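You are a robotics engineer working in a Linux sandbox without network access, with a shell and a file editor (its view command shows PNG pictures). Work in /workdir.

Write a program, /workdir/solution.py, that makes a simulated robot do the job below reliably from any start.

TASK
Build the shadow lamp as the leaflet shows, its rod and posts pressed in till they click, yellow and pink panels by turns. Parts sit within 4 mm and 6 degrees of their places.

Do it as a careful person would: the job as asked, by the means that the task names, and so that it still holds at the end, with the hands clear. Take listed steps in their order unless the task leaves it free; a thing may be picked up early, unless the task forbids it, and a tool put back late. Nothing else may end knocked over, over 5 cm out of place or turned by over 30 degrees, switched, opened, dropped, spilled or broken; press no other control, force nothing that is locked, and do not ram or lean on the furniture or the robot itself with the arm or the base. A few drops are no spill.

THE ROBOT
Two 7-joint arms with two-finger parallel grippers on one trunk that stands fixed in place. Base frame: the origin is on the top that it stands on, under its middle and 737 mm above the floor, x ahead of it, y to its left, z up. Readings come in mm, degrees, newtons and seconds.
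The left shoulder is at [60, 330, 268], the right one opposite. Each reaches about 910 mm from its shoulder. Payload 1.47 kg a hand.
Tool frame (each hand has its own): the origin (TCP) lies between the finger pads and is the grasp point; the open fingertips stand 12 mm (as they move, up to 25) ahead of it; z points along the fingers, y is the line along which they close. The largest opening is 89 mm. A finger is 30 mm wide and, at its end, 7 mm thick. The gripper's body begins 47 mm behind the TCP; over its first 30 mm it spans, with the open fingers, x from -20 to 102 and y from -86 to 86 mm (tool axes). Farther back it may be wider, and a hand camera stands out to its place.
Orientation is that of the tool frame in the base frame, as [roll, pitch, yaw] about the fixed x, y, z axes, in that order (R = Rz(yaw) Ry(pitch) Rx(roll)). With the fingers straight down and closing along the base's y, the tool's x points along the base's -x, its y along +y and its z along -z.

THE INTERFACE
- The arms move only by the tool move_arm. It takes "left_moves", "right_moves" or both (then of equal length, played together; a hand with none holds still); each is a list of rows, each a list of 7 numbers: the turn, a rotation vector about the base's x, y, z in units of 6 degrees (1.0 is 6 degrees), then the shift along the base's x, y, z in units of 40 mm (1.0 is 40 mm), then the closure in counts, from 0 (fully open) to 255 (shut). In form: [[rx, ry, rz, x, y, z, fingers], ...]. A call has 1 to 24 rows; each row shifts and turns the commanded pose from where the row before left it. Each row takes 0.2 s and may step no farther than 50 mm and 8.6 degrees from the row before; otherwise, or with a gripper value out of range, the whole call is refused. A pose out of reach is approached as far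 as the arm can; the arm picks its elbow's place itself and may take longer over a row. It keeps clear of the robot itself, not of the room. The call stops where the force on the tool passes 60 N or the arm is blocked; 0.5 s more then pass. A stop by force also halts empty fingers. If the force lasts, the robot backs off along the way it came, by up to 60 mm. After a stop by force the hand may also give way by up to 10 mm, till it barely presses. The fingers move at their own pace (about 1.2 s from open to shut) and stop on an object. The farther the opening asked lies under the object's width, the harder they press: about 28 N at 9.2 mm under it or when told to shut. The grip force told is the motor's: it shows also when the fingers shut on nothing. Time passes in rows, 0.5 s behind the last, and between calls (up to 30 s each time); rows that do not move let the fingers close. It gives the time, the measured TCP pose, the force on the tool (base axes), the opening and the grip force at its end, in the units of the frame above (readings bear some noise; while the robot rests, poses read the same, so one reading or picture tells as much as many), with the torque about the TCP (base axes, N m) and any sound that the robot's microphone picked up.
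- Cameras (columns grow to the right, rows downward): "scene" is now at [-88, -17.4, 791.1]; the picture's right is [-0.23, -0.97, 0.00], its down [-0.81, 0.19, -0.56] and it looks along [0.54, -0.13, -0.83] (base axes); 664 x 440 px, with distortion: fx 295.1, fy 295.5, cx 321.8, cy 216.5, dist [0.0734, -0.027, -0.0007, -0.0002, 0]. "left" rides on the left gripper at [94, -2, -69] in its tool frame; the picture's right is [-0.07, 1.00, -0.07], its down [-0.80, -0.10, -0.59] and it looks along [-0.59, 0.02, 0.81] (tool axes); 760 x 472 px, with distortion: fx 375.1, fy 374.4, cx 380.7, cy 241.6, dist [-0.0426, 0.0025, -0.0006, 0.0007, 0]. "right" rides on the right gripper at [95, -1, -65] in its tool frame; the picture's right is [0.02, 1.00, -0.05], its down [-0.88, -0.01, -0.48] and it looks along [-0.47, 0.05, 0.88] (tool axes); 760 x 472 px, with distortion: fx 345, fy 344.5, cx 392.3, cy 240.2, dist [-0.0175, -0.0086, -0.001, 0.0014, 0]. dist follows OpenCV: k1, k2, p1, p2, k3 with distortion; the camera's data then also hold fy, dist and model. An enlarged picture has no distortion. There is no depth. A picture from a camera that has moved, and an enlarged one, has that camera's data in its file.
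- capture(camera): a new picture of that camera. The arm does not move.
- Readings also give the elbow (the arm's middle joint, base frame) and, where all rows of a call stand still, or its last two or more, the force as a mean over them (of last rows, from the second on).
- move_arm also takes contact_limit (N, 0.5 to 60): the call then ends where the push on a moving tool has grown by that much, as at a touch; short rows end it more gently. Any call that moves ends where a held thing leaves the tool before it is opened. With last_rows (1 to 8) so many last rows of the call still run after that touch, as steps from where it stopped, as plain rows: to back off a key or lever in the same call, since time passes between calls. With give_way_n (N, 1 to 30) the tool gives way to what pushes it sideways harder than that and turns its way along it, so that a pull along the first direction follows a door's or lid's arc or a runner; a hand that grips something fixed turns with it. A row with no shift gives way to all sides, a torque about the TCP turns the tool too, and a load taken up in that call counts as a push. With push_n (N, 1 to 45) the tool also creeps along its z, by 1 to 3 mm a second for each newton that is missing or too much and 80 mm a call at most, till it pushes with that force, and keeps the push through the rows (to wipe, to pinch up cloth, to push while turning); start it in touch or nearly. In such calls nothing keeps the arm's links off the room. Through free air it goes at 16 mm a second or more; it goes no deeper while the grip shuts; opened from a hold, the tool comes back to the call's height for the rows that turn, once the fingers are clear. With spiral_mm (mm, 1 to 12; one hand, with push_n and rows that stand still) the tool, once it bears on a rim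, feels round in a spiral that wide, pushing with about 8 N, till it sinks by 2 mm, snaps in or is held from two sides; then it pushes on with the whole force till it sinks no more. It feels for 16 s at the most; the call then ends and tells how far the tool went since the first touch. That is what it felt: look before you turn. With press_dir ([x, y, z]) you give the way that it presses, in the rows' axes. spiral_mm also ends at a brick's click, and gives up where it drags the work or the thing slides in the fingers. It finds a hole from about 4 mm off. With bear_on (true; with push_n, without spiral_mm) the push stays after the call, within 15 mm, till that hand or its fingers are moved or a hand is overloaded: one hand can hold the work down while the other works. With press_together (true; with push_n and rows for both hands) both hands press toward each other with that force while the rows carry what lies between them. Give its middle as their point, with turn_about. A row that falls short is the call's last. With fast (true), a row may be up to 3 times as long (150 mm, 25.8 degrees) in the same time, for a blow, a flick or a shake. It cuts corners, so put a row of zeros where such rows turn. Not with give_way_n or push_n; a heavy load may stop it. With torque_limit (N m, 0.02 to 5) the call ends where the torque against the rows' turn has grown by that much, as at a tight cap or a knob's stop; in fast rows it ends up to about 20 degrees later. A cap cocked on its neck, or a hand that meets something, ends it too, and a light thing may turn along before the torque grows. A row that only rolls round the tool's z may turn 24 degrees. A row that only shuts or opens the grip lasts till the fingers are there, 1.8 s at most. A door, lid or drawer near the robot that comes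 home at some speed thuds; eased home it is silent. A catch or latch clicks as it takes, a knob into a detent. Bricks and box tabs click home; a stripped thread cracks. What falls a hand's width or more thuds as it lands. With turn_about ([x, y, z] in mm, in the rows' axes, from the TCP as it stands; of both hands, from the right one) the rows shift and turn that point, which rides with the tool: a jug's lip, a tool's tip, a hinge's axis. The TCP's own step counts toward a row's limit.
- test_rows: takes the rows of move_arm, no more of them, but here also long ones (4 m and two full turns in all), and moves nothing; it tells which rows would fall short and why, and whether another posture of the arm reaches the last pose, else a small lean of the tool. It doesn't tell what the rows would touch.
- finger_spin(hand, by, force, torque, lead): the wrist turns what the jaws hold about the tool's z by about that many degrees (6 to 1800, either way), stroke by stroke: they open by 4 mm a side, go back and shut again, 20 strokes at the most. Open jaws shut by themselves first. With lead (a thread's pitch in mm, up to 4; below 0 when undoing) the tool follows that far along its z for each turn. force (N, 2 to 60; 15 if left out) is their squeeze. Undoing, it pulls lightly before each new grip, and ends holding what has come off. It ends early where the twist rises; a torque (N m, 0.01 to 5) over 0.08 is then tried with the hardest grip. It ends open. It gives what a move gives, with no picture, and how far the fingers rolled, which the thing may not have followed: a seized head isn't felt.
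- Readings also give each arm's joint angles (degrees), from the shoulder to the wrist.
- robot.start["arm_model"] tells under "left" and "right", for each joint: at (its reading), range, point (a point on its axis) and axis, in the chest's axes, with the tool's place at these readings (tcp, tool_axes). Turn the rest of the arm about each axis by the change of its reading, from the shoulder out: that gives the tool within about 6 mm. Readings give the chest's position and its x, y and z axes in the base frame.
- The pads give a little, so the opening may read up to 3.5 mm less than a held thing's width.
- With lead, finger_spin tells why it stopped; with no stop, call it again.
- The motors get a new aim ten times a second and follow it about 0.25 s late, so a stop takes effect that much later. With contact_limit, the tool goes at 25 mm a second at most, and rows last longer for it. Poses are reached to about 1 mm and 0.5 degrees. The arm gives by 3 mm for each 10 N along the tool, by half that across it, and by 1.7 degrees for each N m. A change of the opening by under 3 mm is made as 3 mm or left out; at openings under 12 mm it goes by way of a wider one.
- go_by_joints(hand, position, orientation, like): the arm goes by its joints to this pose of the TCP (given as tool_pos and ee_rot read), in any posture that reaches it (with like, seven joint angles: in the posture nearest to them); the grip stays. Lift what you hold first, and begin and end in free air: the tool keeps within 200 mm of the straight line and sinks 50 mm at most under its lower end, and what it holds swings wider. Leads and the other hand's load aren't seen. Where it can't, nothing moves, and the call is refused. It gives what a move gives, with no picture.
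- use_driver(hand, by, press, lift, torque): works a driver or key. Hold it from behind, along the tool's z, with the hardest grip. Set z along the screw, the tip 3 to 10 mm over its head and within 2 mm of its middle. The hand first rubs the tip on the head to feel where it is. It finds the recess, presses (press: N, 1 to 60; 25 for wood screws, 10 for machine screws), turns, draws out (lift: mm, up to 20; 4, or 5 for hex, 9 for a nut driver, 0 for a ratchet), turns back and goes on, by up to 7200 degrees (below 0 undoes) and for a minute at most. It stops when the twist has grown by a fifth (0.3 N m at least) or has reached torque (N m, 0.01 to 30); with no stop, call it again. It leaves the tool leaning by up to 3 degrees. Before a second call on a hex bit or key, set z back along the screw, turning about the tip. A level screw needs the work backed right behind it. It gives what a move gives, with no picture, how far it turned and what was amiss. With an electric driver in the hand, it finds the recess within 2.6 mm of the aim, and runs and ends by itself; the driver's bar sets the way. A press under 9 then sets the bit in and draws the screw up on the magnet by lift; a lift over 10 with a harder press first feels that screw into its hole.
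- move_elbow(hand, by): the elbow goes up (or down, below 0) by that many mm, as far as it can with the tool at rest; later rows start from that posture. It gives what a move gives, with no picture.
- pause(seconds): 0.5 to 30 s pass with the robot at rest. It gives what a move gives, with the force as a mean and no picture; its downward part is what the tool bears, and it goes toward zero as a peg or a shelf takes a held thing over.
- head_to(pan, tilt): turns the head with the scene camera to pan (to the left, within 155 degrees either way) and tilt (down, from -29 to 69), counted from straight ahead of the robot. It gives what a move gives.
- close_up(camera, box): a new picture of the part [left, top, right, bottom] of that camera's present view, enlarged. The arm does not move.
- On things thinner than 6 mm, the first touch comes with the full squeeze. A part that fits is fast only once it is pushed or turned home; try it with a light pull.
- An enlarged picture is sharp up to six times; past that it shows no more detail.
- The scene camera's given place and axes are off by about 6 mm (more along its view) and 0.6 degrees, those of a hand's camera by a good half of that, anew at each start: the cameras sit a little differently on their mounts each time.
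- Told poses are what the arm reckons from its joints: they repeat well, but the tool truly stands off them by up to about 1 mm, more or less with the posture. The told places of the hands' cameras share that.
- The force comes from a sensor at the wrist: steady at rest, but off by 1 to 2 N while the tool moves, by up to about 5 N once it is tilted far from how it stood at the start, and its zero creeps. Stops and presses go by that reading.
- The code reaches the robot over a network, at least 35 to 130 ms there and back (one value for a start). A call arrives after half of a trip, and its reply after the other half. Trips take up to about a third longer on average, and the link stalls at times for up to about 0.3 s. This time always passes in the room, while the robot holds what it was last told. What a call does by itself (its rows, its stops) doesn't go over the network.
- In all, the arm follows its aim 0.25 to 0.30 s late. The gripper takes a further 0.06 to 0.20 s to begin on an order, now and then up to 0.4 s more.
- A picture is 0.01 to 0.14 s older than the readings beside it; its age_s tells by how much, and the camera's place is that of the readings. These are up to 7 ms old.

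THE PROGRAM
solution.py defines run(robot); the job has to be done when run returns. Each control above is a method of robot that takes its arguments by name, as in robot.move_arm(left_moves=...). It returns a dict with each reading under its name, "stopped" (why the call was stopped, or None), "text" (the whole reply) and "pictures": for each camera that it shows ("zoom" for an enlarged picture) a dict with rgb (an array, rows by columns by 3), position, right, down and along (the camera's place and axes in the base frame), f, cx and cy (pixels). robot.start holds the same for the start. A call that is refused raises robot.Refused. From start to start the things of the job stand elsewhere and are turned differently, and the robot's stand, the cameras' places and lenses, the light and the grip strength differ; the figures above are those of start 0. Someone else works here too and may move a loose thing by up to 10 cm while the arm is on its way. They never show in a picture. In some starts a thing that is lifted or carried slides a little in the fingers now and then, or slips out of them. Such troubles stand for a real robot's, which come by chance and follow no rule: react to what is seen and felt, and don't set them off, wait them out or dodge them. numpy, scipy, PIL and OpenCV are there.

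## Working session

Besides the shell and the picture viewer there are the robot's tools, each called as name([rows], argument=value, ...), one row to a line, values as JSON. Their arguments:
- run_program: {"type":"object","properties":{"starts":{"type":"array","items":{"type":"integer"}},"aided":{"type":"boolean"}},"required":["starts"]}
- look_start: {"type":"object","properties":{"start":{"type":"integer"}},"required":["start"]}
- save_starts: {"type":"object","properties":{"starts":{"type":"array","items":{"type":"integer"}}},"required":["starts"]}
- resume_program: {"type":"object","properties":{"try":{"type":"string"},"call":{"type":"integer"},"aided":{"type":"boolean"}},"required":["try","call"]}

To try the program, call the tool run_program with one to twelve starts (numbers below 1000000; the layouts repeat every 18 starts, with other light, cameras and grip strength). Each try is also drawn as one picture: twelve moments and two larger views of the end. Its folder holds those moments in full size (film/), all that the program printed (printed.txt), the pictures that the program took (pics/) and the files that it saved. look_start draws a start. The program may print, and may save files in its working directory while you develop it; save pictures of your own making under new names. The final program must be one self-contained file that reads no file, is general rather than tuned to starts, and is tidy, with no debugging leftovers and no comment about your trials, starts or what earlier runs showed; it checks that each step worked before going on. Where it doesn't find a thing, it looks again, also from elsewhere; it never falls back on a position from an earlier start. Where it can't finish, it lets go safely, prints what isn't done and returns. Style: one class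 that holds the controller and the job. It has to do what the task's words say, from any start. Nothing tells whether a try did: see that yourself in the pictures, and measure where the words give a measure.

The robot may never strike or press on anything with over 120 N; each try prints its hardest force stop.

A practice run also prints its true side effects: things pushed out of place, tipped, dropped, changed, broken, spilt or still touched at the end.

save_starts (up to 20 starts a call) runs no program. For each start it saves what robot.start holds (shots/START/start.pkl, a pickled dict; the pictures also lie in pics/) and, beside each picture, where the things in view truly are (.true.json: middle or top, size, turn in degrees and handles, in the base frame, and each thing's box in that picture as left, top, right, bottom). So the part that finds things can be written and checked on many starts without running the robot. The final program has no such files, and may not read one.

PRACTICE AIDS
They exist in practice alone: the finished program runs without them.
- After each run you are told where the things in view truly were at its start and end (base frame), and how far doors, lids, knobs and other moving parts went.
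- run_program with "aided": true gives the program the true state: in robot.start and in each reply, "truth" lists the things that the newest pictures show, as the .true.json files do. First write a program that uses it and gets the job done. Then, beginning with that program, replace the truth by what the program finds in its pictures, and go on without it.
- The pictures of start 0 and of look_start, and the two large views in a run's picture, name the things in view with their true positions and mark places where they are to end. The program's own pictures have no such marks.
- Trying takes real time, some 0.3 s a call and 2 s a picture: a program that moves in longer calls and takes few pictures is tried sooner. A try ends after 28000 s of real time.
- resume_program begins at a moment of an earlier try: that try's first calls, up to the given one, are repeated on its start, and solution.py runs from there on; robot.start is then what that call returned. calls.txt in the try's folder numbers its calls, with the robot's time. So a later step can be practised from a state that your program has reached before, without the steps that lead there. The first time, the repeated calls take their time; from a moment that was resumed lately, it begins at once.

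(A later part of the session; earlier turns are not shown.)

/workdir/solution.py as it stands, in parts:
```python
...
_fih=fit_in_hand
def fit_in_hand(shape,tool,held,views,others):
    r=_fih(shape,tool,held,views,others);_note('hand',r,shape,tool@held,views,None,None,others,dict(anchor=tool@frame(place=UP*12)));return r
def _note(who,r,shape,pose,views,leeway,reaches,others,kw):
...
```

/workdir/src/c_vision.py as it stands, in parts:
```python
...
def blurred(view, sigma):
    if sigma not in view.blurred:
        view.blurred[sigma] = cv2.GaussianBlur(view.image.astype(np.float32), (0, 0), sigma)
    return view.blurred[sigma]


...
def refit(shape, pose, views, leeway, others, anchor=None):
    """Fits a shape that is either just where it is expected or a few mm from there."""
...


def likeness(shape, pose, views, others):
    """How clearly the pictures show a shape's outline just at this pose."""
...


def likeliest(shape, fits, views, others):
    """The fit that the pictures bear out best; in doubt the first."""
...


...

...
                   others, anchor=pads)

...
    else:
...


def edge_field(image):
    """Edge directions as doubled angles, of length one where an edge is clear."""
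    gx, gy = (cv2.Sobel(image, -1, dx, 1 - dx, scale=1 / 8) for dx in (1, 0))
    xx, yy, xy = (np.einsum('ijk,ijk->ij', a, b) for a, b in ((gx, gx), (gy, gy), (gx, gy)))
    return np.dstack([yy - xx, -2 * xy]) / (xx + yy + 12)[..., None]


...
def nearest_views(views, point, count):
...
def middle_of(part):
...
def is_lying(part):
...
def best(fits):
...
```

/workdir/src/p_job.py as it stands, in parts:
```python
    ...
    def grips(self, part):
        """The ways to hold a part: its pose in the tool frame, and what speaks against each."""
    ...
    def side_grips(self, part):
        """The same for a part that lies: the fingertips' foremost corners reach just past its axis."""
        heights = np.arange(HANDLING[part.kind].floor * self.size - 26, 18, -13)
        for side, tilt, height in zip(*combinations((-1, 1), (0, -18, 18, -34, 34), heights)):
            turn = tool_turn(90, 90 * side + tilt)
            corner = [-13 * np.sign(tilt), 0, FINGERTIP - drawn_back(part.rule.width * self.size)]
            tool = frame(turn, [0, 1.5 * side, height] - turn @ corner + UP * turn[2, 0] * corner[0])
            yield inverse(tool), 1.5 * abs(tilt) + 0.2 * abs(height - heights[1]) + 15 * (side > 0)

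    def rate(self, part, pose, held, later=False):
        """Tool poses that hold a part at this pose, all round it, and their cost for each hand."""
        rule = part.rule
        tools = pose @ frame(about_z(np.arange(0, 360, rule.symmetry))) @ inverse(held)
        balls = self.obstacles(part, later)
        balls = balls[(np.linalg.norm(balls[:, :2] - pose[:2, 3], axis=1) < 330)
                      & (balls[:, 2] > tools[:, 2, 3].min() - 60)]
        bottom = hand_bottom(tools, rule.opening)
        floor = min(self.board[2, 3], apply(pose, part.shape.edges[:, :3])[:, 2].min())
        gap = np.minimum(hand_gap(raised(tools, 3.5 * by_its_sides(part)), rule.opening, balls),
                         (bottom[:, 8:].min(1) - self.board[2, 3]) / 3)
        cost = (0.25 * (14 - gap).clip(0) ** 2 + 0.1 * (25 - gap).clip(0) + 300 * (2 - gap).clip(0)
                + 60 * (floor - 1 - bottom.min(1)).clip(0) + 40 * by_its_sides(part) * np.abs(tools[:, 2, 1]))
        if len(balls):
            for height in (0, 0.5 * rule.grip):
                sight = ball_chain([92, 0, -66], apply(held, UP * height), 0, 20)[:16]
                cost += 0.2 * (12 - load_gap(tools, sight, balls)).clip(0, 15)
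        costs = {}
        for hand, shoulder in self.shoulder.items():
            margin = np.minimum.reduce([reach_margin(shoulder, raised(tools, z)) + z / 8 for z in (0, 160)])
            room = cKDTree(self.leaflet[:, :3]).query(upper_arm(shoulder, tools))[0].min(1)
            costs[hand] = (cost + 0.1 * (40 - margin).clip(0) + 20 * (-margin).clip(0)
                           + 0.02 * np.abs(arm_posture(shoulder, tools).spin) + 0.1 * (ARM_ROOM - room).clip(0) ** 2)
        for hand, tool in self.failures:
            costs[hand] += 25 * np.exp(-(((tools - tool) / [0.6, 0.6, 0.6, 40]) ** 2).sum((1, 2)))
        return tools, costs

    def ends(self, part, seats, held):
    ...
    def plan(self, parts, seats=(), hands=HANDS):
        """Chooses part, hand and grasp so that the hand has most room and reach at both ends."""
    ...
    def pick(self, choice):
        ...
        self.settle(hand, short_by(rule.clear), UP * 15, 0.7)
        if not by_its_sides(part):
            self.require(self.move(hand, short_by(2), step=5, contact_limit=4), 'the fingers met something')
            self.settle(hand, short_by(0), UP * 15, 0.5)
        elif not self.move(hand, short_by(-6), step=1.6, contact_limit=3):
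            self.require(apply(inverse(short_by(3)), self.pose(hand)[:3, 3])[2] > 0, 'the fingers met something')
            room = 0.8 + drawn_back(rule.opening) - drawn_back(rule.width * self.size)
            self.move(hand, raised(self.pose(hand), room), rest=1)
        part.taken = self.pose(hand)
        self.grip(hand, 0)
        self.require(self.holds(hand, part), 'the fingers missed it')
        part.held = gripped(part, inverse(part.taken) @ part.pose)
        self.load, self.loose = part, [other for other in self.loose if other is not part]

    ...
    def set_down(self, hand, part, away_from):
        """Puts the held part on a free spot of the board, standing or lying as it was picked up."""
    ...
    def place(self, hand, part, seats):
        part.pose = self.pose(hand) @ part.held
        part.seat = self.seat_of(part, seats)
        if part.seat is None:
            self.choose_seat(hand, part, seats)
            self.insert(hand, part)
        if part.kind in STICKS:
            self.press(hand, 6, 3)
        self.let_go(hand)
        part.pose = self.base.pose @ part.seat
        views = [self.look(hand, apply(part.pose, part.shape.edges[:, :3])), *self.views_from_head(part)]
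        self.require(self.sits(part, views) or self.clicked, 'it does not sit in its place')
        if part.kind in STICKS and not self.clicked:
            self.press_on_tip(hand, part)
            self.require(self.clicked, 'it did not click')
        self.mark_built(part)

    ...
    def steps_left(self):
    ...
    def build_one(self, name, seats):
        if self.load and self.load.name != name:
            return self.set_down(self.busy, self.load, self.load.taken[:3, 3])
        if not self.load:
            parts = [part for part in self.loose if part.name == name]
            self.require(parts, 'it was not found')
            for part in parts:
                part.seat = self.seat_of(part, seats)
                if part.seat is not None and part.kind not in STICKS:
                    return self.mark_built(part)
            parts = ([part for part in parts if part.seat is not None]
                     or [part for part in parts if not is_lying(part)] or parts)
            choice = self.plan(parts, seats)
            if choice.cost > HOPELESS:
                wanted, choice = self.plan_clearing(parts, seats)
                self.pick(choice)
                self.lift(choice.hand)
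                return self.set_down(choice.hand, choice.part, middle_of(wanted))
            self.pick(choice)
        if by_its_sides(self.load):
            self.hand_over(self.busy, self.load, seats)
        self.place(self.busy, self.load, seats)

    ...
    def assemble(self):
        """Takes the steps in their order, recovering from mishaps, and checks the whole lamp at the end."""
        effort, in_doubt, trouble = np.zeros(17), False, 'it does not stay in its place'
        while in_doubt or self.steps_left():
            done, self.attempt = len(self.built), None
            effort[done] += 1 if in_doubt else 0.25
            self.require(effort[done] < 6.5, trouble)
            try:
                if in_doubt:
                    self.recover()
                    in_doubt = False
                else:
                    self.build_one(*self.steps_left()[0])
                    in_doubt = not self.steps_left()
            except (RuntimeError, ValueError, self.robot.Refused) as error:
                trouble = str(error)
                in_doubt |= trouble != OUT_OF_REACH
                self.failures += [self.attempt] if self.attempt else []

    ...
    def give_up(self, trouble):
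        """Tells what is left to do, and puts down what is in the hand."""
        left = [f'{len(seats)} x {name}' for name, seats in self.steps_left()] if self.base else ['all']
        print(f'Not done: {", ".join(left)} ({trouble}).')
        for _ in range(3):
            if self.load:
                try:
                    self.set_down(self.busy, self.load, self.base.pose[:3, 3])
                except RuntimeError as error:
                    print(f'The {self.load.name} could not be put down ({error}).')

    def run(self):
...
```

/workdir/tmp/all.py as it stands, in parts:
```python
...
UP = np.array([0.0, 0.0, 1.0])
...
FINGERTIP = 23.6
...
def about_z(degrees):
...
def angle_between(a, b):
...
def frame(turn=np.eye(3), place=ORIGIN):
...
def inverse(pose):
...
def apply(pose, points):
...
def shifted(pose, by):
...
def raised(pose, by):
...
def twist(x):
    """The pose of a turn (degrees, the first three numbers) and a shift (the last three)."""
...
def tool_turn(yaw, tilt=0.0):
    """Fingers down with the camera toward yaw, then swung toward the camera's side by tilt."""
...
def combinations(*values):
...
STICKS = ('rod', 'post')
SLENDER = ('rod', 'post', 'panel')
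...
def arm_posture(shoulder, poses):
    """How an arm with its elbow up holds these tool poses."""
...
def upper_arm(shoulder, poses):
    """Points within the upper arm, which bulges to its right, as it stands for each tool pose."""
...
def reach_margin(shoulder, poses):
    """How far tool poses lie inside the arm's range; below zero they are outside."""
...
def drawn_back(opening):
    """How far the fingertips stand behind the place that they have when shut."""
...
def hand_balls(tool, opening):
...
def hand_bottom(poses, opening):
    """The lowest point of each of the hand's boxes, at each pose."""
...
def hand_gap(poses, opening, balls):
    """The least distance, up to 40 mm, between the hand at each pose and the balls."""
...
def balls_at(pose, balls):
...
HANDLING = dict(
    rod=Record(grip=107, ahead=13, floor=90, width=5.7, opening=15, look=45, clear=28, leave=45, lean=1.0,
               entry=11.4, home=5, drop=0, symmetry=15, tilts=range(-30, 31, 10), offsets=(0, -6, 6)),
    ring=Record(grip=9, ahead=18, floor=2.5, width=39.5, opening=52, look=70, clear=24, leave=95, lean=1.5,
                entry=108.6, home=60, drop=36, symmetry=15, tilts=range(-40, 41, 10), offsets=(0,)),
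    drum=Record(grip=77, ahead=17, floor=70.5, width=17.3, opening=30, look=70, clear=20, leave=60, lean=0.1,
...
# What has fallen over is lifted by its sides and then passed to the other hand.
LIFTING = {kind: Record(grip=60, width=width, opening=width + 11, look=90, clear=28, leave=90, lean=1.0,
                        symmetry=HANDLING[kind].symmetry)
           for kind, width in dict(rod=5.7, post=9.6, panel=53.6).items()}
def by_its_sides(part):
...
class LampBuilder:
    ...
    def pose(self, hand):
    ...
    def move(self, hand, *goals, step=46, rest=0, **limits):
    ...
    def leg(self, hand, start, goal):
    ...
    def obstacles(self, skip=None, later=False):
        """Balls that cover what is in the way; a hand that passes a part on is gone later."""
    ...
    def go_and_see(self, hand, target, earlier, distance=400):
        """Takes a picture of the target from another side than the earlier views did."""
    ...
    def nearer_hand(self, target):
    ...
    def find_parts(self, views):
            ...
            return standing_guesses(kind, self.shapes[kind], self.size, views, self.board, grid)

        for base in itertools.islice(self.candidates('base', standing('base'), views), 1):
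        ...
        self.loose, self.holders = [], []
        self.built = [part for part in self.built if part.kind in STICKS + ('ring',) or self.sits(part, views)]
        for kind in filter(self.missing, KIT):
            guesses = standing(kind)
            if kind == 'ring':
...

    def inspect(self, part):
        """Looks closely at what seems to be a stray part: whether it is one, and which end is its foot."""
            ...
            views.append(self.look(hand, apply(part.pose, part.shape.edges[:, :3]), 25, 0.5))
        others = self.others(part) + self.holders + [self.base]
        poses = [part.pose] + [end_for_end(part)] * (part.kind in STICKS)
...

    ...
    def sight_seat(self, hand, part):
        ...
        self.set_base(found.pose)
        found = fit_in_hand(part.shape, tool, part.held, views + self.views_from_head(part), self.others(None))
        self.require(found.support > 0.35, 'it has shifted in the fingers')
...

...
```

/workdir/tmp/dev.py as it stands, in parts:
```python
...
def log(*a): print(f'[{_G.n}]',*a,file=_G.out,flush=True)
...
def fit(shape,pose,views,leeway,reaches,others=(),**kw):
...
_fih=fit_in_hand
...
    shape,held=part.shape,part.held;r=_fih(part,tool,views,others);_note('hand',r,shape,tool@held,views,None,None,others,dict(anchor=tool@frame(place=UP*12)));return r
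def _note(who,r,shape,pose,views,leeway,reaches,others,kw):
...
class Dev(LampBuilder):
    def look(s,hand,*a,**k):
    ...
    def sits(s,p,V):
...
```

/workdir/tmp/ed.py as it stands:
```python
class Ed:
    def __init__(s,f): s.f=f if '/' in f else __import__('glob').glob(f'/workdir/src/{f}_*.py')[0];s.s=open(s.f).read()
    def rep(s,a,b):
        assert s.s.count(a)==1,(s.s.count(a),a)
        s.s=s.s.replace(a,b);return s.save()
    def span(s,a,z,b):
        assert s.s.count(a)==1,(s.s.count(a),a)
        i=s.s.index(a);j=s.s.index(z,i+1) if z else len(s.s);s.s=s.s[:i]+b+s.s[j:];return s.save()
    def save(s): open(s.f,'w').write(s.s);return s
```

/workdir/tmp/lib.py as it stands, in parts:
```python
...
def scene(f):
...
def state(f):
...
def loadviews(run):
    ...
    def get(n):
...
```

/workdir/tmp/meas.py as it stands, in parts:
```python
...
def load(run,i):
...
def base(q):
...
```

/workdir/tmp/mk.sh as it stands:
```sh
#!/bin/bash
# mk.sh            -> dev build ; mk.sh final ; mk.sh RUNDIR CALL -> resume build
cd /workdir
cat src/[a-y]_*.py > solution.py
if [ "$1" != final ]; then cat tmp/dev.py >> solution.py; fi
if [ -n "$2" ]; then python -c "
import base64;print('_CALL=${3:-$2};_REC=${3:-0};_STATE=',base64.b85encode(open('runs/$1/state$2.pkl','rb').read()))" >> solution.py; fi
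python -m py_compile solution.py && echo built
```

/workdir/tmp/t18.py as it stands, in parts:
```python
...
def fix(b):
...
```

```bash
cd /workdir && python - <<'E'
exec(open('tmp/ed.py').read())
c=Ed('c')
c.span("def fit_in_hand(","def edge_field",'''def fit_in_hand(part, tool, views, others):
    """Fits a part that is in the fingers: where it was, slid from there, or turned between the pads."""
    pads = tool @ frame(place=UP * 12)

    def attempt(slide, tilt, turn, leeway, reaches):
        guess = pads @ twist([0, tilt, 0, 0, 0, 0]) @ inverse(pads) @ tool @ part.held @ frame(about_z(turn))
        return fit(part.shape, raised(guess, -slide), views, leeway, reaches + [1.4, 1, 0.7, 0.5, 0.3, 0.2],
                   others, anchor=pads)

    fits = [attempt(0, 0, 0, [0.3, 0.7, 0.05, 0.3, 0.4, 0.3], [])]
    if part.kind == 'roof':
        fits += [attempt(2, 0, turn, [1, 2, 3, 0.5, 0.5, 2], [3, 2]) for turn in range(-25, 31, 5)]
    else:
        fits += [attempt(slide, tilt, 0, [0.3, 0.7, 0.05, 0.3, 0.4, 0.6], [])
                 for slide, tilt in [(s, 0) for s in range(-6, 26, 2)] + [(0, t) for t in (-6, -3, 3, 6)]]
    if best(fits).support < 0.55:
        fits += [attempt(slide, tilt, 0, [1, 3, 0.3, 2, 0.5, 3], [3, 2])
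                 for slide in (0, 6, 12, 18) for tilt in range(-24, 25, 6)]
    return likeliest(part.shape, fits, views, others)


''')
Ed('p').rep("fit_in_hand(part.shape, tool, part.held, views","fit_in_hand(part, tool, views")
d=Ed('tmp/dev.py')
d.rep('''def fit_in_hand(shape,tool,held,views,others):
    r=_fih(shape,tool,held,views,others);''','''def fit_in_hand(part,tool,views,others):
    shape,held=part.shape,part.held;r=_fih(part,tool,views,others);''')
E
grep -h 'fit hand' runs/024_start*/log.txt | awk '{k=$4; n[k]++; s[k]+=$6; if(!(k in m)||$6<m[k]) m[k]=$6} END{for(k in n) print k,n[k],s[k]/n[k],m[k]}'; grep -h 'fit hand' runs/024_start*/log.txt | awk '$6<0.58 && $4!="roof"' | cut -c1-160; python tmp/sheet.py 024_2 2 640 425 426;  grep -B8 -A22 -m1 FAIL runs/024_start2/log.txt | grep -v ' at \['| cut -c1-150
```

```text
rod 10 0.681 0.63
drum 10 0.704 0.67
panel 60 0.765167 0.70
ring 10 0.759 0.66
roof 21 0.362381 0.19
post 60 0.681833 0.58
2
[406]   seat spin -29 gap 4.0 reach 117
[412]   fit sight_seat sup 0.73 n 742 strain 2.0 d [-0.  -0.  -0.   0.   0.1  0.6] 
[413]   fit views_from_head sup 0.69 n 813 strain 0.5 d [-0.   0.   0.1 -0.2 -0.5 -0.6] 
[413]   fit hand panel sup 0.78 n 184 strain 1.6 d [ 0.  -0.   0.   0.1 -0.6  0. ] est-true [-0.4  0.9 -0.1] tilt 0.2/0
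[422]     lower [-1.3 -0.1 -0.8] F [0.2 0.  1.6] w 4.1 
[426]   fit views_from_head sup 0.69 n 854 strain 0.4 d [-0.1 -0.  -0.  -0.1 -0.5 -0.5] 
[426]   sits yellow panel False [ 0.1 -1.8 -3.3 -0.1 -1.  10.1]
[426] FAIL it does not sit in its place
[426] RECOVER
[471]   sits drum True [-0.1  0.2  0.   0.1  0.4 -1.1]
[486] INSPECT yellow panel 0.60 [0.81, 0.81, 0.81, 0.81, 0.81] True [507.5 -57.8  83. ] est-true [-1.5  1.2  0. ] tilt 1.8/2
[486] found roo68@243,-107 pin68@786,-236 yel68@698,-27 yel67@789,-99 pin65@701,-123 pin63@782,-36 yel60@507,-56 holders 12
[486] PLAN yellow panel  [697.9 -27.1   3.7] right tilt 15 spin -29 gap 40.0 reach 69 cost 38 t=651 real=823
[491]   fit sight_part panel sup 0.78 n 174 strain 0.9 d [-0.  -0.  -0.1  0.  -0.  -0.4] est-true [-1.2  1.   0.1] tilt 0.1/0
```

View /workdir/tmp/a.png

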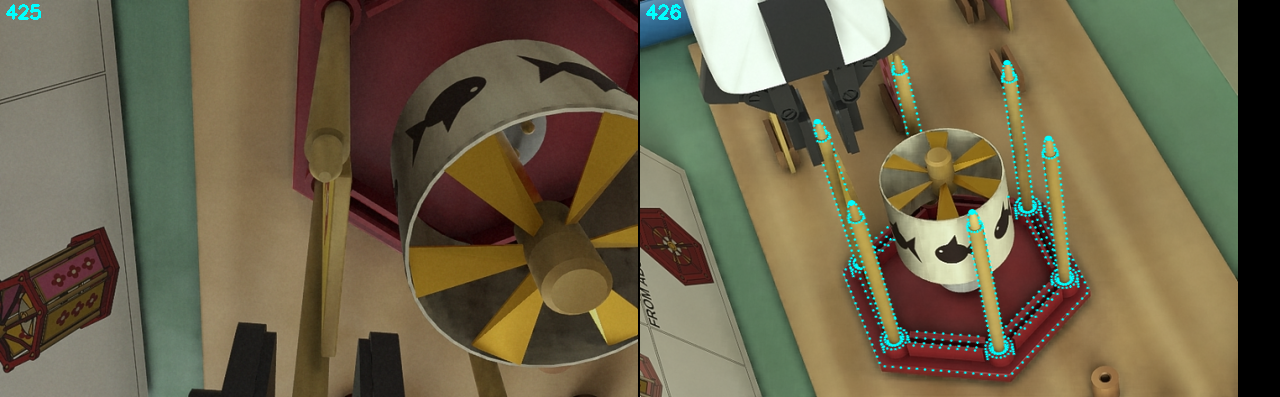

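```bash
cd /workdir && python - <<'E'
exec(open('tmp/ed.py').read())
Ed('p').rep('''        part.pose = self.base.pose @ part.seat
        views = [self.look(hand, apply(part.pose''','''        part.pose = self.base.pose @ part.seat
        if part.kind == 'panel':
            beside = shifted(self.pose(hand), part.pose[:3, :3] @ [0, -45, 20])
            self.move(hand, *self.leg(hand, self.pose(hand), beside), rest=1)
        views = [self.look(hand, apply(part.pose''')
E
grep 'found\|FAIL\|INSPECT\|RECOVER' runs/024_start22/log.txt | cut -c1-330; echo; grep 'found\|FAIL\|INSPECT\|ev \|SIDE' runs/024_start27/log.txt | grep -v snap | cut -c1-200 | tail -n +2 | head -8; grep -h INSPECT runs/024_start*/log.txt | awk '{print $1}' | tr -d '[]' | awk '$1<150' | wc -l
```

```text
[72] found roo60@422,-64 dru69@640,171 rin59@664,373 yel66@376,376 pin62@482,383 pin62@601,364 yel62@517,465 yel60@388,480 pin60@612,438 pos54@519,-130 pos52@607,-101 pos50@574,-59 pos48@580,-11 pos48@544,-41 pos49@538,-14 rod60@498,42 holders 13
[659] RECOVER
[691] INSPECT panel 0.37 [0.17, 0.16, 0.16, 0.16, 0.18] False [292.9 107.3 115. ] est-true [-115.1  -84.7   34. ] tilt 56.9/0
[704] INSPECT panel 0.34 [0.24, 0.24, 0.24, 0.2, 0.21] False [236.7  17.1  25.5] est-true [-197.3 -117.9  -55.5] tilt 50.1/0
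[719] INSPECT panel 0.32 [0.35, 0.35, 0.34, 0.34, 0.35] False [334.3 337.2  19.5] est-true [-109.7   93.2  -61.5] tilt 88.0/0
[719] found  holders 12
[719] FAIL it was not found
[719] RECOVER
[779] INSPECT panel 0.40 [0.37, 0.36, 0.38, 0.35, 0.37] False [533.2 629.4  20.7] est-true [ 27.2 391.4 -60.3] tilt 89.7/0
[794] INSPECT yellow panel 0.34 [0.74, 0.74, 0.75, 0.74, 0.43] True [407.5 190.1  81.6] est-true [-0.5 -1.9  0.6] tilt 0.2/0
[794] found yel34@407,190 holders 13
[794] RECOVER
[811] found  holders 11

[549]   ev stopped in row 4 (left hand): the held thing left the tool; the commanded pose is now the measured one | None
[549] FAIL the arm was stopped on its way
[608] INSPECT pink panel 0.68 [0.83, 0.83, 0.83, 0.47, 0.48] True [638.6 242.1  32.2] est-true [0.6 1.1 0.2] tilt 90.1/90
[621] INSPECT pink panel 0.67 [0.82, 0.82, 0.82, 0.46, 0.82] True [513.9 338.7  26.3] est-true [-0.1  0.7  0.3] tilt 68.2/68
[621] found roo64@196,-144 pin54@545,147 pin68@580,282L pin67@465,382L holders 10
[651] PLAN pink panel SIDE [580.1 281.7  32.3] left tilt 0 spin 154 gap 19.7 reach 1 cost 8 t=829 real=1145
[698] PLAN pink panel SIDE [464.6 381.8   0.1] left tilt 4 spin -44 gap 16.1 reach 111 cost 48 t=897 real=1250
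[713] FAIL no hand can get at it
0
```

```bash
cd /workdir && grep 'sits' runs/024_start22/log.txt | tail -n +16 | head -9| cut -c1-100; grep -A9 '698\] PLAN' runs/024_start27/log.txt | cut -c1-170; ls runs/024_start27/state7*; python - <<'E'
__name__='x';exec(open('/workdir/tmp/t18.py').read())
f=sorted(glob.glob('runs/024_start27/state7*'))[0];b=fix(state(f));p=b.load;p.rule=HANDLING['panel']
S=b.steps_left()[0][1];print(b.base.pose@S[0])
for held,bias in list(b.grips(p))[::4]:
    s,T,c=b.ends(p,S,held)[0];a=arm_posture(b.shoulder['right'],T);print(round(bias),c['right'],c['left'],hand_gap(T,15,b.obstacles()),hand_gap(T,15,b.leaflet),reach_margin(b.shoulder['right'],T),a.spin,b.rate(p,p.pose,held)[1]['right'])
E
```

```text
[659]   sits roof True [-0.2  0.1 -0.  -0.1 -0.5  0.3]
[674]   sits drum True [ 0.1 -0.1 -0.  -0.3 -0.4  0.1]
[674]   sits yellow panel True [ 0.  -0.1  0.6 -0.4 -0.1 -0.2]
[674]   sits yellow panel True [ 0.1  0.   1.3  0.2  0.7 -0.9]
[674]   sits yellow panel False [-1.8  0.2  0.3  0.3 -0.4 13.1]
[674]   sits pink panel True [ 0.3 -0.2 -0.1 -0.2  0.5 -0.2]
[674]   sits pink panel True [ 0.  -0.3  0.3 -0.2 -0.5  0.2]
[674]   sits pink panel True [-0.2  0.2  0.1 -0.3 -0.1 -0.2]
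[674]   sits roof True [-0.3  0.3 -0.1 -0.1 -0.6 -0.4]
[698] PLAN pink panel SIDE [464.6 381.8   0.1] left tilt 4 spin -44 gap 16.1 reach 111 cost 48 t=897 real=1250
[702]   at [515.3 337.6 144.6] err [ 0.2  0.1 -0.4  0.  -0.5 -0.7] J [ 26   2 -28 130   5  45 -46] w 64.4
[703]   fit sight_part panel sup 0.84 n 153 strain 1.1 d [-0.   0.   0.1 -0.5  0.1 -0.2] est-true [-0.6  0.8  0.1] tilt 68.2/68
[711]   at [ 330. -100.  350.] err [ 0.1  0.   0.  -0.1  0.3  0. ] J [ 55 -12  -3 120  23  51 -49] w 56.0
[713]   at [ 342.  -281.3  519.9] err [-0.2 -0.1  0.1 -0.1  0.7 -1. ] J [ 17   1 -34  76  39 145  -8] w 14.8
[713] PLAN pink panel  [330.9 -54.1 272.3] right tilt -24 spin 8 gap -5.0 reach 55 cost 2234 t=928 real=1292
[713] FAIL no hand can get at it
[717] RECOVER
[719]   at [506.8  -9.4 379.4] err [ 0.2 -0.1  0.2 -0.5  0.7 -0.4] J [ 46  26 -16  57  10 102  33] w 56.0
[721]   at [405.1 -76.4 379.4] err [-0.1 -0.1 -0.2 -1.3 -0.  -0.1] J [ 49  15   4  73  -6  94 -68] w 56.0
runs/024_start27/state717.pkl
runs/024_start27/state728.pkl
runs/024_start27/state736.pkl
runs/024_start27/state74.pkl
runs/024_start27/state747.pkl
runs/024_start27/state757.pkl
runs/024_start27/state768.pkl
runs/024_start27/state776.pkl
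runs/024_start27/state787.pkl
runs/024_start27/state795.pkl
[[  0.98   0.19   0.   384.24]
 [ -0.19   0.98   0.   -33.67]
 [ -0.    -0.     1.    22.16]
 [  0.     0.     0.     1.  ]]
7 [33.01 37.01] [41.85 37.38] [3.59 3.06] [40. 40.] [ 68.93 102.11] [-39.23  94.96] [721.55   0.15]
8 [38.94 40.48] [50.77 40.87] [2.53 2.48] [40. 40.] [77.94 99.32] [-40.51 100.65] [935.08   0.16]
7 [31.97 33.23] [49.05 33.62] [3.79 3.79] [40. 40.] [ 85.72 100.9 ] [-40.56 103.45] [828.4    0.17]
3 [30.72 33.05] [53.96 33.42] [4.35 4.16] [40. 40.] [102.34  81.47] [-44.59 114.26] [664.7    0.18]
4 [34.16 34.85] [55.4  35.64] [3.92 4.06] [40. 40.] [110.12  70.42] [-47.7  119.79] [632.99   0.19]
3 [26.17 27.26] [49.68 28.42] [5.47 5.55] [40. 40.] [116.88  65.7 ] [-49.07 122.15] [629.42   0.19]
1 [29.08 30.96] [44.4  33.22] [5.04 4.95] [40. 40.] [111.08  49.67] [-56.94 130.17] [626.86   0.19]
4 [26.86 28.  ] [36.3  30.71] [5.51 5.57] [40. 40.] [106.79  42.56] [-62.13 133.72] [632.71   0.95]
5 [36.44 38.67] [44.51 41.5 ] [3.59 3.44] [40. 40.] [102.6   40.51] [-64.74 134.75] [649.13   1.28]
5 [34.42 34.69] [36.84 37.23] [3.43 3.76] [40. 40.] [100.    32.23] [-75.5  138.89] [676.02 225.68]
8 [35.57 37.86] [36.43 40.25] [2.74 2.74] [40. 40.] [101.57  28.92] [-81.41 140.54] [690.01 606.36]
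9 [230.92 233.09] [231.42 235.46] [1.38 1.38] [40. 40.] [100.77  29.47] [-84.05 140.26] [716.13 486.5 ]
```

```bash
cd /workdir && cat > tmp/t21.py <<'E'
__name__='x';exec(open('/workdir/tmp/t18.py').read())
R={}
def two(b,p,V,dz):
    seat,O=raised(b.base.pose@p.seat,dz),b.others(p)+[b.base];V=nearest_views(V,seat[:3,3],6)
    F=[refit(p.shape,raised(seat,z),V,[2,2,1,.5,.5,2],O) for z in(0,10)]
    return [F[0].support,likeness(p.shape,F[0].pose,V,O)-likeness(p.shape,F[1].pose,V,O),(F[0].pose-seat)[2,3],(F[1].pose-seat)[2,3],F[0].count]
for s in sys.argv[1:]:
    r=f'runs/024_start{s}';M,get=loadviews(r)
    b,V,T=scene(sorted(glob.glob(r+'/survey*.pkl'))[0 if s=='22' else -1])
    for p in b.built:
        if p.kind in STICKS+('ring',): continue
        R.setdefault('final '+p.kind,[]).append(two(b,p,V,0)+two(b,p,V,-12))
    for f in glob.glob(r+'/state*.pkl'):
        n=int(f.split('state')[1][:-4]);b=fix(state(f))
        if b.built and n in M['views'] and n-1 in M['views'] and not b.load and b.built[-1].kind not in STICKS and 'sits' in ''.join(l for l in open(r+'/log.txt') if l.startswith(f'[{n}]') and 'True' in l):
            p=b.built[-1];V=[get(n-1),get(n)];R.setdefault(p.kind,[]).append(two(b,p,V,0)+two(b,p,V,-12))
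for k,x in R.items():
    x=np.array(x);t=x[abs(x[:,3])>4.5];f=x[abs(x[:,7])<4.5]
    print(k,len(x),'true: sup',np.sort(x[:,0])[:3],'dlike',np.sort(t[:,1])[:4],'| false: sup',np.sort(f[:,5])[-3:],'dlike',np.sort(f[:,6])[-4:],'n',x[:,4].min())
E
(python tmp/t21.py 22 1 2 > tmp/o1 2>&1 &) ; python tmp/t21.py 24 29 3; sleep 5; cat tmp/o1
```

```text
final drum 3 true: sup [0.52 0.61 0.63] dlike [] | false: sup [] dlike [] n 545.0
final panel 18 true: sup [0.42 0.47 0.49] dlike [-0.02  0.03  0.03  0.04] | false: sup [0.34 0.44 0.45] dlike [-0.15 -0.1  -0.09] n 158.0
final roof 3 true: sup [0.62 0.65 0.66] dlike [] | false: sup [] dlike [] n 1419.0
panel 17 true: sup [0.57 0.59 0.69] dlike [-0.    0.08  0.08  0.18] | false: sup [0.59 0.59 0.6 ] dlike [-0.15 -0.01 -0.01 -0.  ] n 53.0
ring 3 true: sup [0.83 0.83 0.84] dlike [] | false: sup [] dlike [] n 157.0
drum 3 true: sup [0.79 0.8  0.83] dlike [] | false: sup [] dlike [] n 339.0
roof 3 true: sup [0.66 0.67 0.68] dlike [] | false: sup [] dlike [] n 725.0
final drum 3 true: sup [0.53 0.58 0.61] dlike [] | false: sup [] dlike [] n 541.0
final panel 18 true: sup [0.47 0.49 0.54] dlike [-0.02  0.01  0.01  0.03] | false: sup [0.4  0.47] dlike [-0.16 -0.02] n 148.0
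final roof 3 true: sup [0.64 0.64 0.64] dlike [] | false: sup [] dlike [] n 1419.0
roof 3 true: sup [0.66 0.66 0.66] dlike [] | false: sup [] dlike [] n 707.0
panel 17 true: sup [0.67 0.71 0.72] dlike [0.06 0.08 0.14 0.14] | false: sup [0.59 0.62 0.64] dlike [-0.21 -0.14 -0.1  -0.  ] n 60.0
ring 3 true: sup [0.82 0.83 0.84] dlike [] | false: sup [] dlike [] n 158.0
drum 3 true: sup [0.79 0.81 0.82] dlike [] | false: sup [] dlike [] n 336.0
```

```bash
cd /workdir && python - <<'E'
exec(open('tmp/ed.py').read())
n=Ed('n')
n.rep('''        self.built = [part for part in self.built if part.kind in STICKS + ('ring',) or self.sits(part, views)]
''','''        self.built = [part for part in self.built if part.kind in STICKS + ('ring',)
                      or self.sits(part, views) or self.sits(part, self.close_views(part))]
''')
n.span("    def inspect(self, part):","        others = self.others(part) + self.holders + [self.base]",'''    def close_views(self, part):
        hand, views = self.nearer_hand(middle_of(part)), []
        for _ in range(3):
            self.go_and_see(hand, middle_of(part), views)
            views.append(self.look(hand, apply(part.pose, part.shape.edges[:, :3]), 25, 0.5))
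        return views

    def inspect(self, part):
        """Looks closely at what seems to be a stray part: whether it is one, and which end is its foot."""
        middle, views = middle_of(part), self.close_views(part)
''')
p=Ed('p')
p.span('''        heights = np.arange(HANDLING[part.kind].floor''',"    def rate(",'''        by_top, width = HANDLING[part.kind], part.rule.width * self.size
        taker = frame(tool_turn(np.array([0, 180])), UP * (by_top.grip * self.size + by_top.ahead))
        heights = np.arange(by_top.floor * self.size - 26, 18, -13)
        for side, tilt, height in zip(*combinations((-1, 1), (0, -18, 18, -34, 34), heights)):
            turn = tool_turn(90, 90 * side + tilt)
            corner = [-13 * np.sign(tilt), 0, FINGERTIP - drawn_back(width)]
            tool = frame(turn, [0, 1.5 * side, height] - turn @ corner + UP * turn[2, 0] * corner[0])
            room = hand_gap(taker, by_top.opening, hand_balls(tool, width)).max()
            yield inverse(tool), 1.5 * abs(tilt) + 0.2 * abs(height - heights[1]) + 0.3 * (40 - room) ** 2

''')
p.rep("        part.taken = self.pose(hand)\n","        part.taken, part.tries = self.pose(hand), 0\n")
p.rep('''        if self.load and self.load.name != name:
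            return self.set_down(self.busy, self.load, self.load.taken[:3, 3])
        if not self.load:
''','''        if self.load:
            self.load.tries += 1
            if self.load.name != name or self.load.tries > 2:
                return self.set_down(self.busy, self.load, self.base.pose[:3, 3])
        else:
''')
p.rep("effort[done] < 6.5","effort[done] < 10")
E
cat tmp/t10.py; python - <<'E'
__name__='x';exec(open('/workdir/tmp/t18.py').read())
b=fix(state('runs/020_start7/state676.pkl'))
for k in SLENDER:
    p=Record(kind=k,rule=LIFTING[k]);print(k,np.array([x for h,x in b.side_grips(p)]).reshape(10,-1).round().astype(int).tolist())
E
```

```text
exec(open('/workdir/tmp/lib.py').read())
for f in sys.argv[1:]:
    b,V,T=scene(glob.glob('runs/*'+f+'*.pkl')[0]);t=time.time();nb=len(b.built)
    def d(p): return round(min([np.linalg.norm(middle_of(p)-t['centre']) for t in T if p.kind in t['name']]+[999]))
    def insp(p):
        print('   inspect',p.kind,round(p.support,2),'d',d(p),'tilt',round(angle_between(p.pose[:3,2],UP)))
        if d(p)<12: b.add(p,V)
    b.inspect=insp;b.find_parts(V)
    print(f,f'{time.time()-t:.0f}s','built',nb,len(b.built),[(p.name[:3],d(p)) for p in b.loose],'missing',{k:b.missing(k) for k in KIT if b.missing(k)})
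    for p in b.loose:
        if is_lying(p):
            t=time.time();c=b.plan([p]);print('   plan',p.name,round(c.cost),c.hand,end=' ')
            if c.cost>400:
                try: w,c=b.plan_clearing([p],());print('clear',c.part.name,c.part.pose[:3,3],round(c.cost),end=' ')
                except RuntimeError as e: print(e,end=' ')
            print(f'{time.time()-t:.0f}s')
rod [[166, 32, 3, 5], [172, 50, 30, 32], [275, 106, 38, 32], [168, 64, 54, 56], [628, 625, 478, 265], [208, 206, 177, 94], [876, 873, 876, 837], [172, 50, 30, 32], [900, 897, 900, 902], [168, 64, 54, 56]]
post [[151, 25, 3, 5, 8, 10], [158, 45, 30, 32, 35, 37], [265, 102, 39, 32, 35, 37], [156, 60, 54, 56, 59, 61], [674, 669, 481, 258, 144, 82], [236, 234, 194, 99, 25, 10], [876, 873, 876, 803, 539, 436], [158, 45, 30, 32, 35, 37], [900, 897, 900, 902, 905, 908], [156, 60, 54, 56, 59, 61]]
panel [[110, 16, 3, 5, 8], [123, 38, 30, 32, 35], [189, 91, 40, 32, 35], [128, 56, 54, 56, 59], [660, 656, 479, 260, 140], [232, 230, 197, 105, 29], [876, 873, 876, 823, 524], [123, 38, 30, 32, 35], [900, 897, 900, 902, 905], [128, 56, 54, 56, 59]]
```

```bash
cd /workdir && sed -i 's/b.inspect=insp;/b.inspect=insp;b.close_views=lambda p:V;/; s/^    for p in b.loose:$/    pickle.dump({k:v for k,v in vars(b).items() if k not in("inspect","close_views","robot","reply","camera")},open("tmp\/sc_"+f.replace("\/","_")+".pkl","wb"))\n    for p in b.loose:/' tmp/t10.py; (python tmp/t10.py start11/survey188 start8/survey306 > tmp/o1 2>&1 &); python tmp/t10.py start9/survey303 start5/survey195; sleep 10; cat tmp/o1
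```

```text
   inspect panel 0.69 d 2 tilt 90
   inspect panel 0.53 d 1 tilt 90
   inspect post 0.51 d 3 tilt 90
   inspect post 0.5 d 2 tilt 90
   inspect post 0.46 d 232 tilt 90
   inspect post 0.44 d 3 tilt 88
   inspect drum 0.71 d 2 tilt 0
   inspect rod 0.53 d 201 tilt 92
   inspect rod 0.45 d 2 tilt 4
start9/survey303 49s built 0 0 [('roo', 2), ('rin', 3), ('pin', 1), ('pin', 1), ('yel', 1), ('yel', 1), ('pos', 2), ('pos', 1), ('pos', 2), ('pin', 2), ('yel', 1), ('pos', 3), ('pos', 2), ('pos', 3), ('dru', 2), ('rod', 2)] missing {}
   plan pink panel 4443 right no hand can get at it 5s
   plan yellow panel 1940 left no hand can get at it 4s
   plan post 1286 right no hand can get at it 14s
   plan post 14 left 0s
   plan post 63 left 1s
   inspect panel 0.69 d 2 tilt 103
   inspect panel 0.65 d 2 tilt 90
   inspect post 0.52 d 434 tilt 30
   inspect post 0.51 d 364 tilt 90
   inspect post 0.5 d 4 tilt 91
   inspect post 0.5 d 251 tilt 89
start5/survey195 34s built 0 0 [('roo', 2), ('dru', 2), ('rin', 3), ('yel', 1), ('yel', 1), ('pin', 1), ('pin', 1), ('pos', 1), ('pos', 1), ('pos', 1), ('pos', 2), ('rod', 13), ('pin', 2), ('yel', 2), ('pos', 4)] missing {'post': 1, 'holder': 1}
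   plan pink panel 39 left 0s
   plan yellow panel 1799 left no hand can get at it 3s
   plan post 142 right 0s
   inspect panel 0.74 d 1 tilt 87
   inspect panel 0.77 d 1 tilt 92
   inspect post 0.57 d 2 tilt 90
   inspect post 0.54 d 2 tilt 79
   inspect post 0.56 d 2 tilt 90
   inspect ring 0.31 d 454 tilt 33
   inspect ring 0.31 d 443 tilt 19
   inspect rod 0.58 d 2 tilt 103
start11/survey188 44s built 0 0 [('roo', 2), ('dru', 1), ('pin', 1), ('yel', 1), ('yel', 1), ('yel', 9), ('pos', 1), ('pos', 1), ('pin', 1), ('pin', 1), ('pos', 2), ('pos', 2), ('pos', 2), ('rod', 2)] missing {'ring': 1, 'post': 1, 'stand': 2}
   plan pink panel 151 left 0s
   plan pink panel 6 left 0s
   plan post 8 left 0s
   plan post 14 left 0s
   plan post 36 right 0s
   plan rod 38 left 0s
   inspect panel 0.7 d 2 tilt 90
   inspect panel 0.62 d 2 tilt 90
   inspect post 0.59 d 0 tilt 99
   inspect rod 0.55 d 3 tilt 81
start8/survey306 50s built 0 0 [('roo', 1), ('rin', 4), ('yel', 1), ('pin', 1), ('pin', 1), ('yel', 2), ('pos', 0), ('pos', 0), ('pos', 1), ('pos', 0), ('pos', 1), ('yel', 2), ('pin', 2), ('pos', 0), ('rod', 3)] missing {'drum': 1, 'holder': 1, 'stand': 1}
   plan yellow panel 2077 right no hand can get at it 3s
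   plan pink panel 1598 left clear yellow panel [672.13 216.95  11.81] 4 1s
   plan post 34 right 0s
   plan rod 46 left 0s
```

```bash
cd /workdir && cat > tmp/t22.py <<'E'
exec(open('/workdir/tmp/lib.py').read())
for f in sorted(glob.glob('tmp/sc_*.pkl')):
    b=LampBuilder.__new__(LampBuilder);vars(b).update(pickle.load(open(f,'rb')));L=b.loose
    for p in L:
        if not is_lying(p): continue
        b.loose=[];c=b.plan([p])
        if c.cost<150: continue
        T=(p.pose@c.grasp)[None];sh=b.shoulder[c.hand];o=p.rule.opening
        print(f[7:-4],p.name,round(c.cost),c.hand,middle_of(p),apply(inverse(b.board),middle_of(p)),'roll',round(90-angle_between(p.pose[:3,0],UP)),'gap hold/base/leaf/fix',[round(hand_gap(raised(T,3.5),o,x)[0],1) for x in (np.vstack([balls_at(h.pose,h.shape.balls) for h in b.holders]),balls_at(b.base.pose,b.base.shape.balls),b.leaflet,b.fixtures)],'reach',reach_margin(sh,T),'room',cKDTree(b.leaflet[:,:3]).query(upper_arm(sh,T))[0].min().round(),'bot',hand_bottom(T,o).min().round()-b.board[2,3].round())
E
python tmp/t22.py | sed 's/np.float32//g'
```

```text
start5_survey195 yellow panel 1799 left [278.98 507.89  -3.99] [316.   259.95 -10.64] roll -2 gap hold/base/leaf/fix [(40.0), (40.0), (7.2), (-1.1)] reach [-38.9] room 132.0 bot -13.0
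start8_survey306 yellow panel 406 right [461.27 224.64  12.39] [153.41  88.79   0.38] roll -1 gap hold/base/leaf/fix [(1.4), (24.2), (30.4), (40.0)] reach [15.15] room 289.0 bot -1.0
start9_survey303 pink panel 4443 right [339.28 137.99  12.42] [ 56.47 133.22   2.33] roll 0 gap hold/base/leaf/fix [(27.3), (7.6), (-12.1), (40.0)] reach [56.66] room 275.0 bot 2.0
start9_survey303 yellow panel 446 right [499.18 102.6   11.04] [137.16  -9.3    0.95] roll 1 gap hold/base/leaf/fix [(40.0), (0.9), (40.0), (40.0)] reach [113.72] room 356.0 bot -1.0
start9_survey303 post 1209 right [ 399.26 -181.06   14.97] [-140.5  -124.85    4.88] roll 1 gap hold/base/leaf/fix [(-1.7), (40.0), (40.0), (40.0)] reach [79.86] room 381.0 bot 3.0
```

```bash
cd /workdir && python - <<'E'
exec(open('tmp/ed.py').read())
Ed('m').rep("opening=width + 11","opening=width + 9")
Ed('p').rep("rule.opening, balls),\n                         (bottom","rule.opening, balls)\n                         + by_its_sides(part), (bottom")
import cv2,numpy as np
I=[cv2.imread(f'shots/{s}/pics/000_scene.png') for s in (10,28,64)]+[cv2.resize(cv2.imread('shots/10/pics/000_left.png'),(664,440))]
cv2.imwrite('tmp/a.png',np.vstack([np.hstack(I[:2]),np.hstack(I[2:])]))
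E
tmp/mk.sh; cp -r src bak/src_025; ls -d runs/*start10 runs/*start28 runs/*start46 runs/*start64 2>/dev/null
```

```text
built
```

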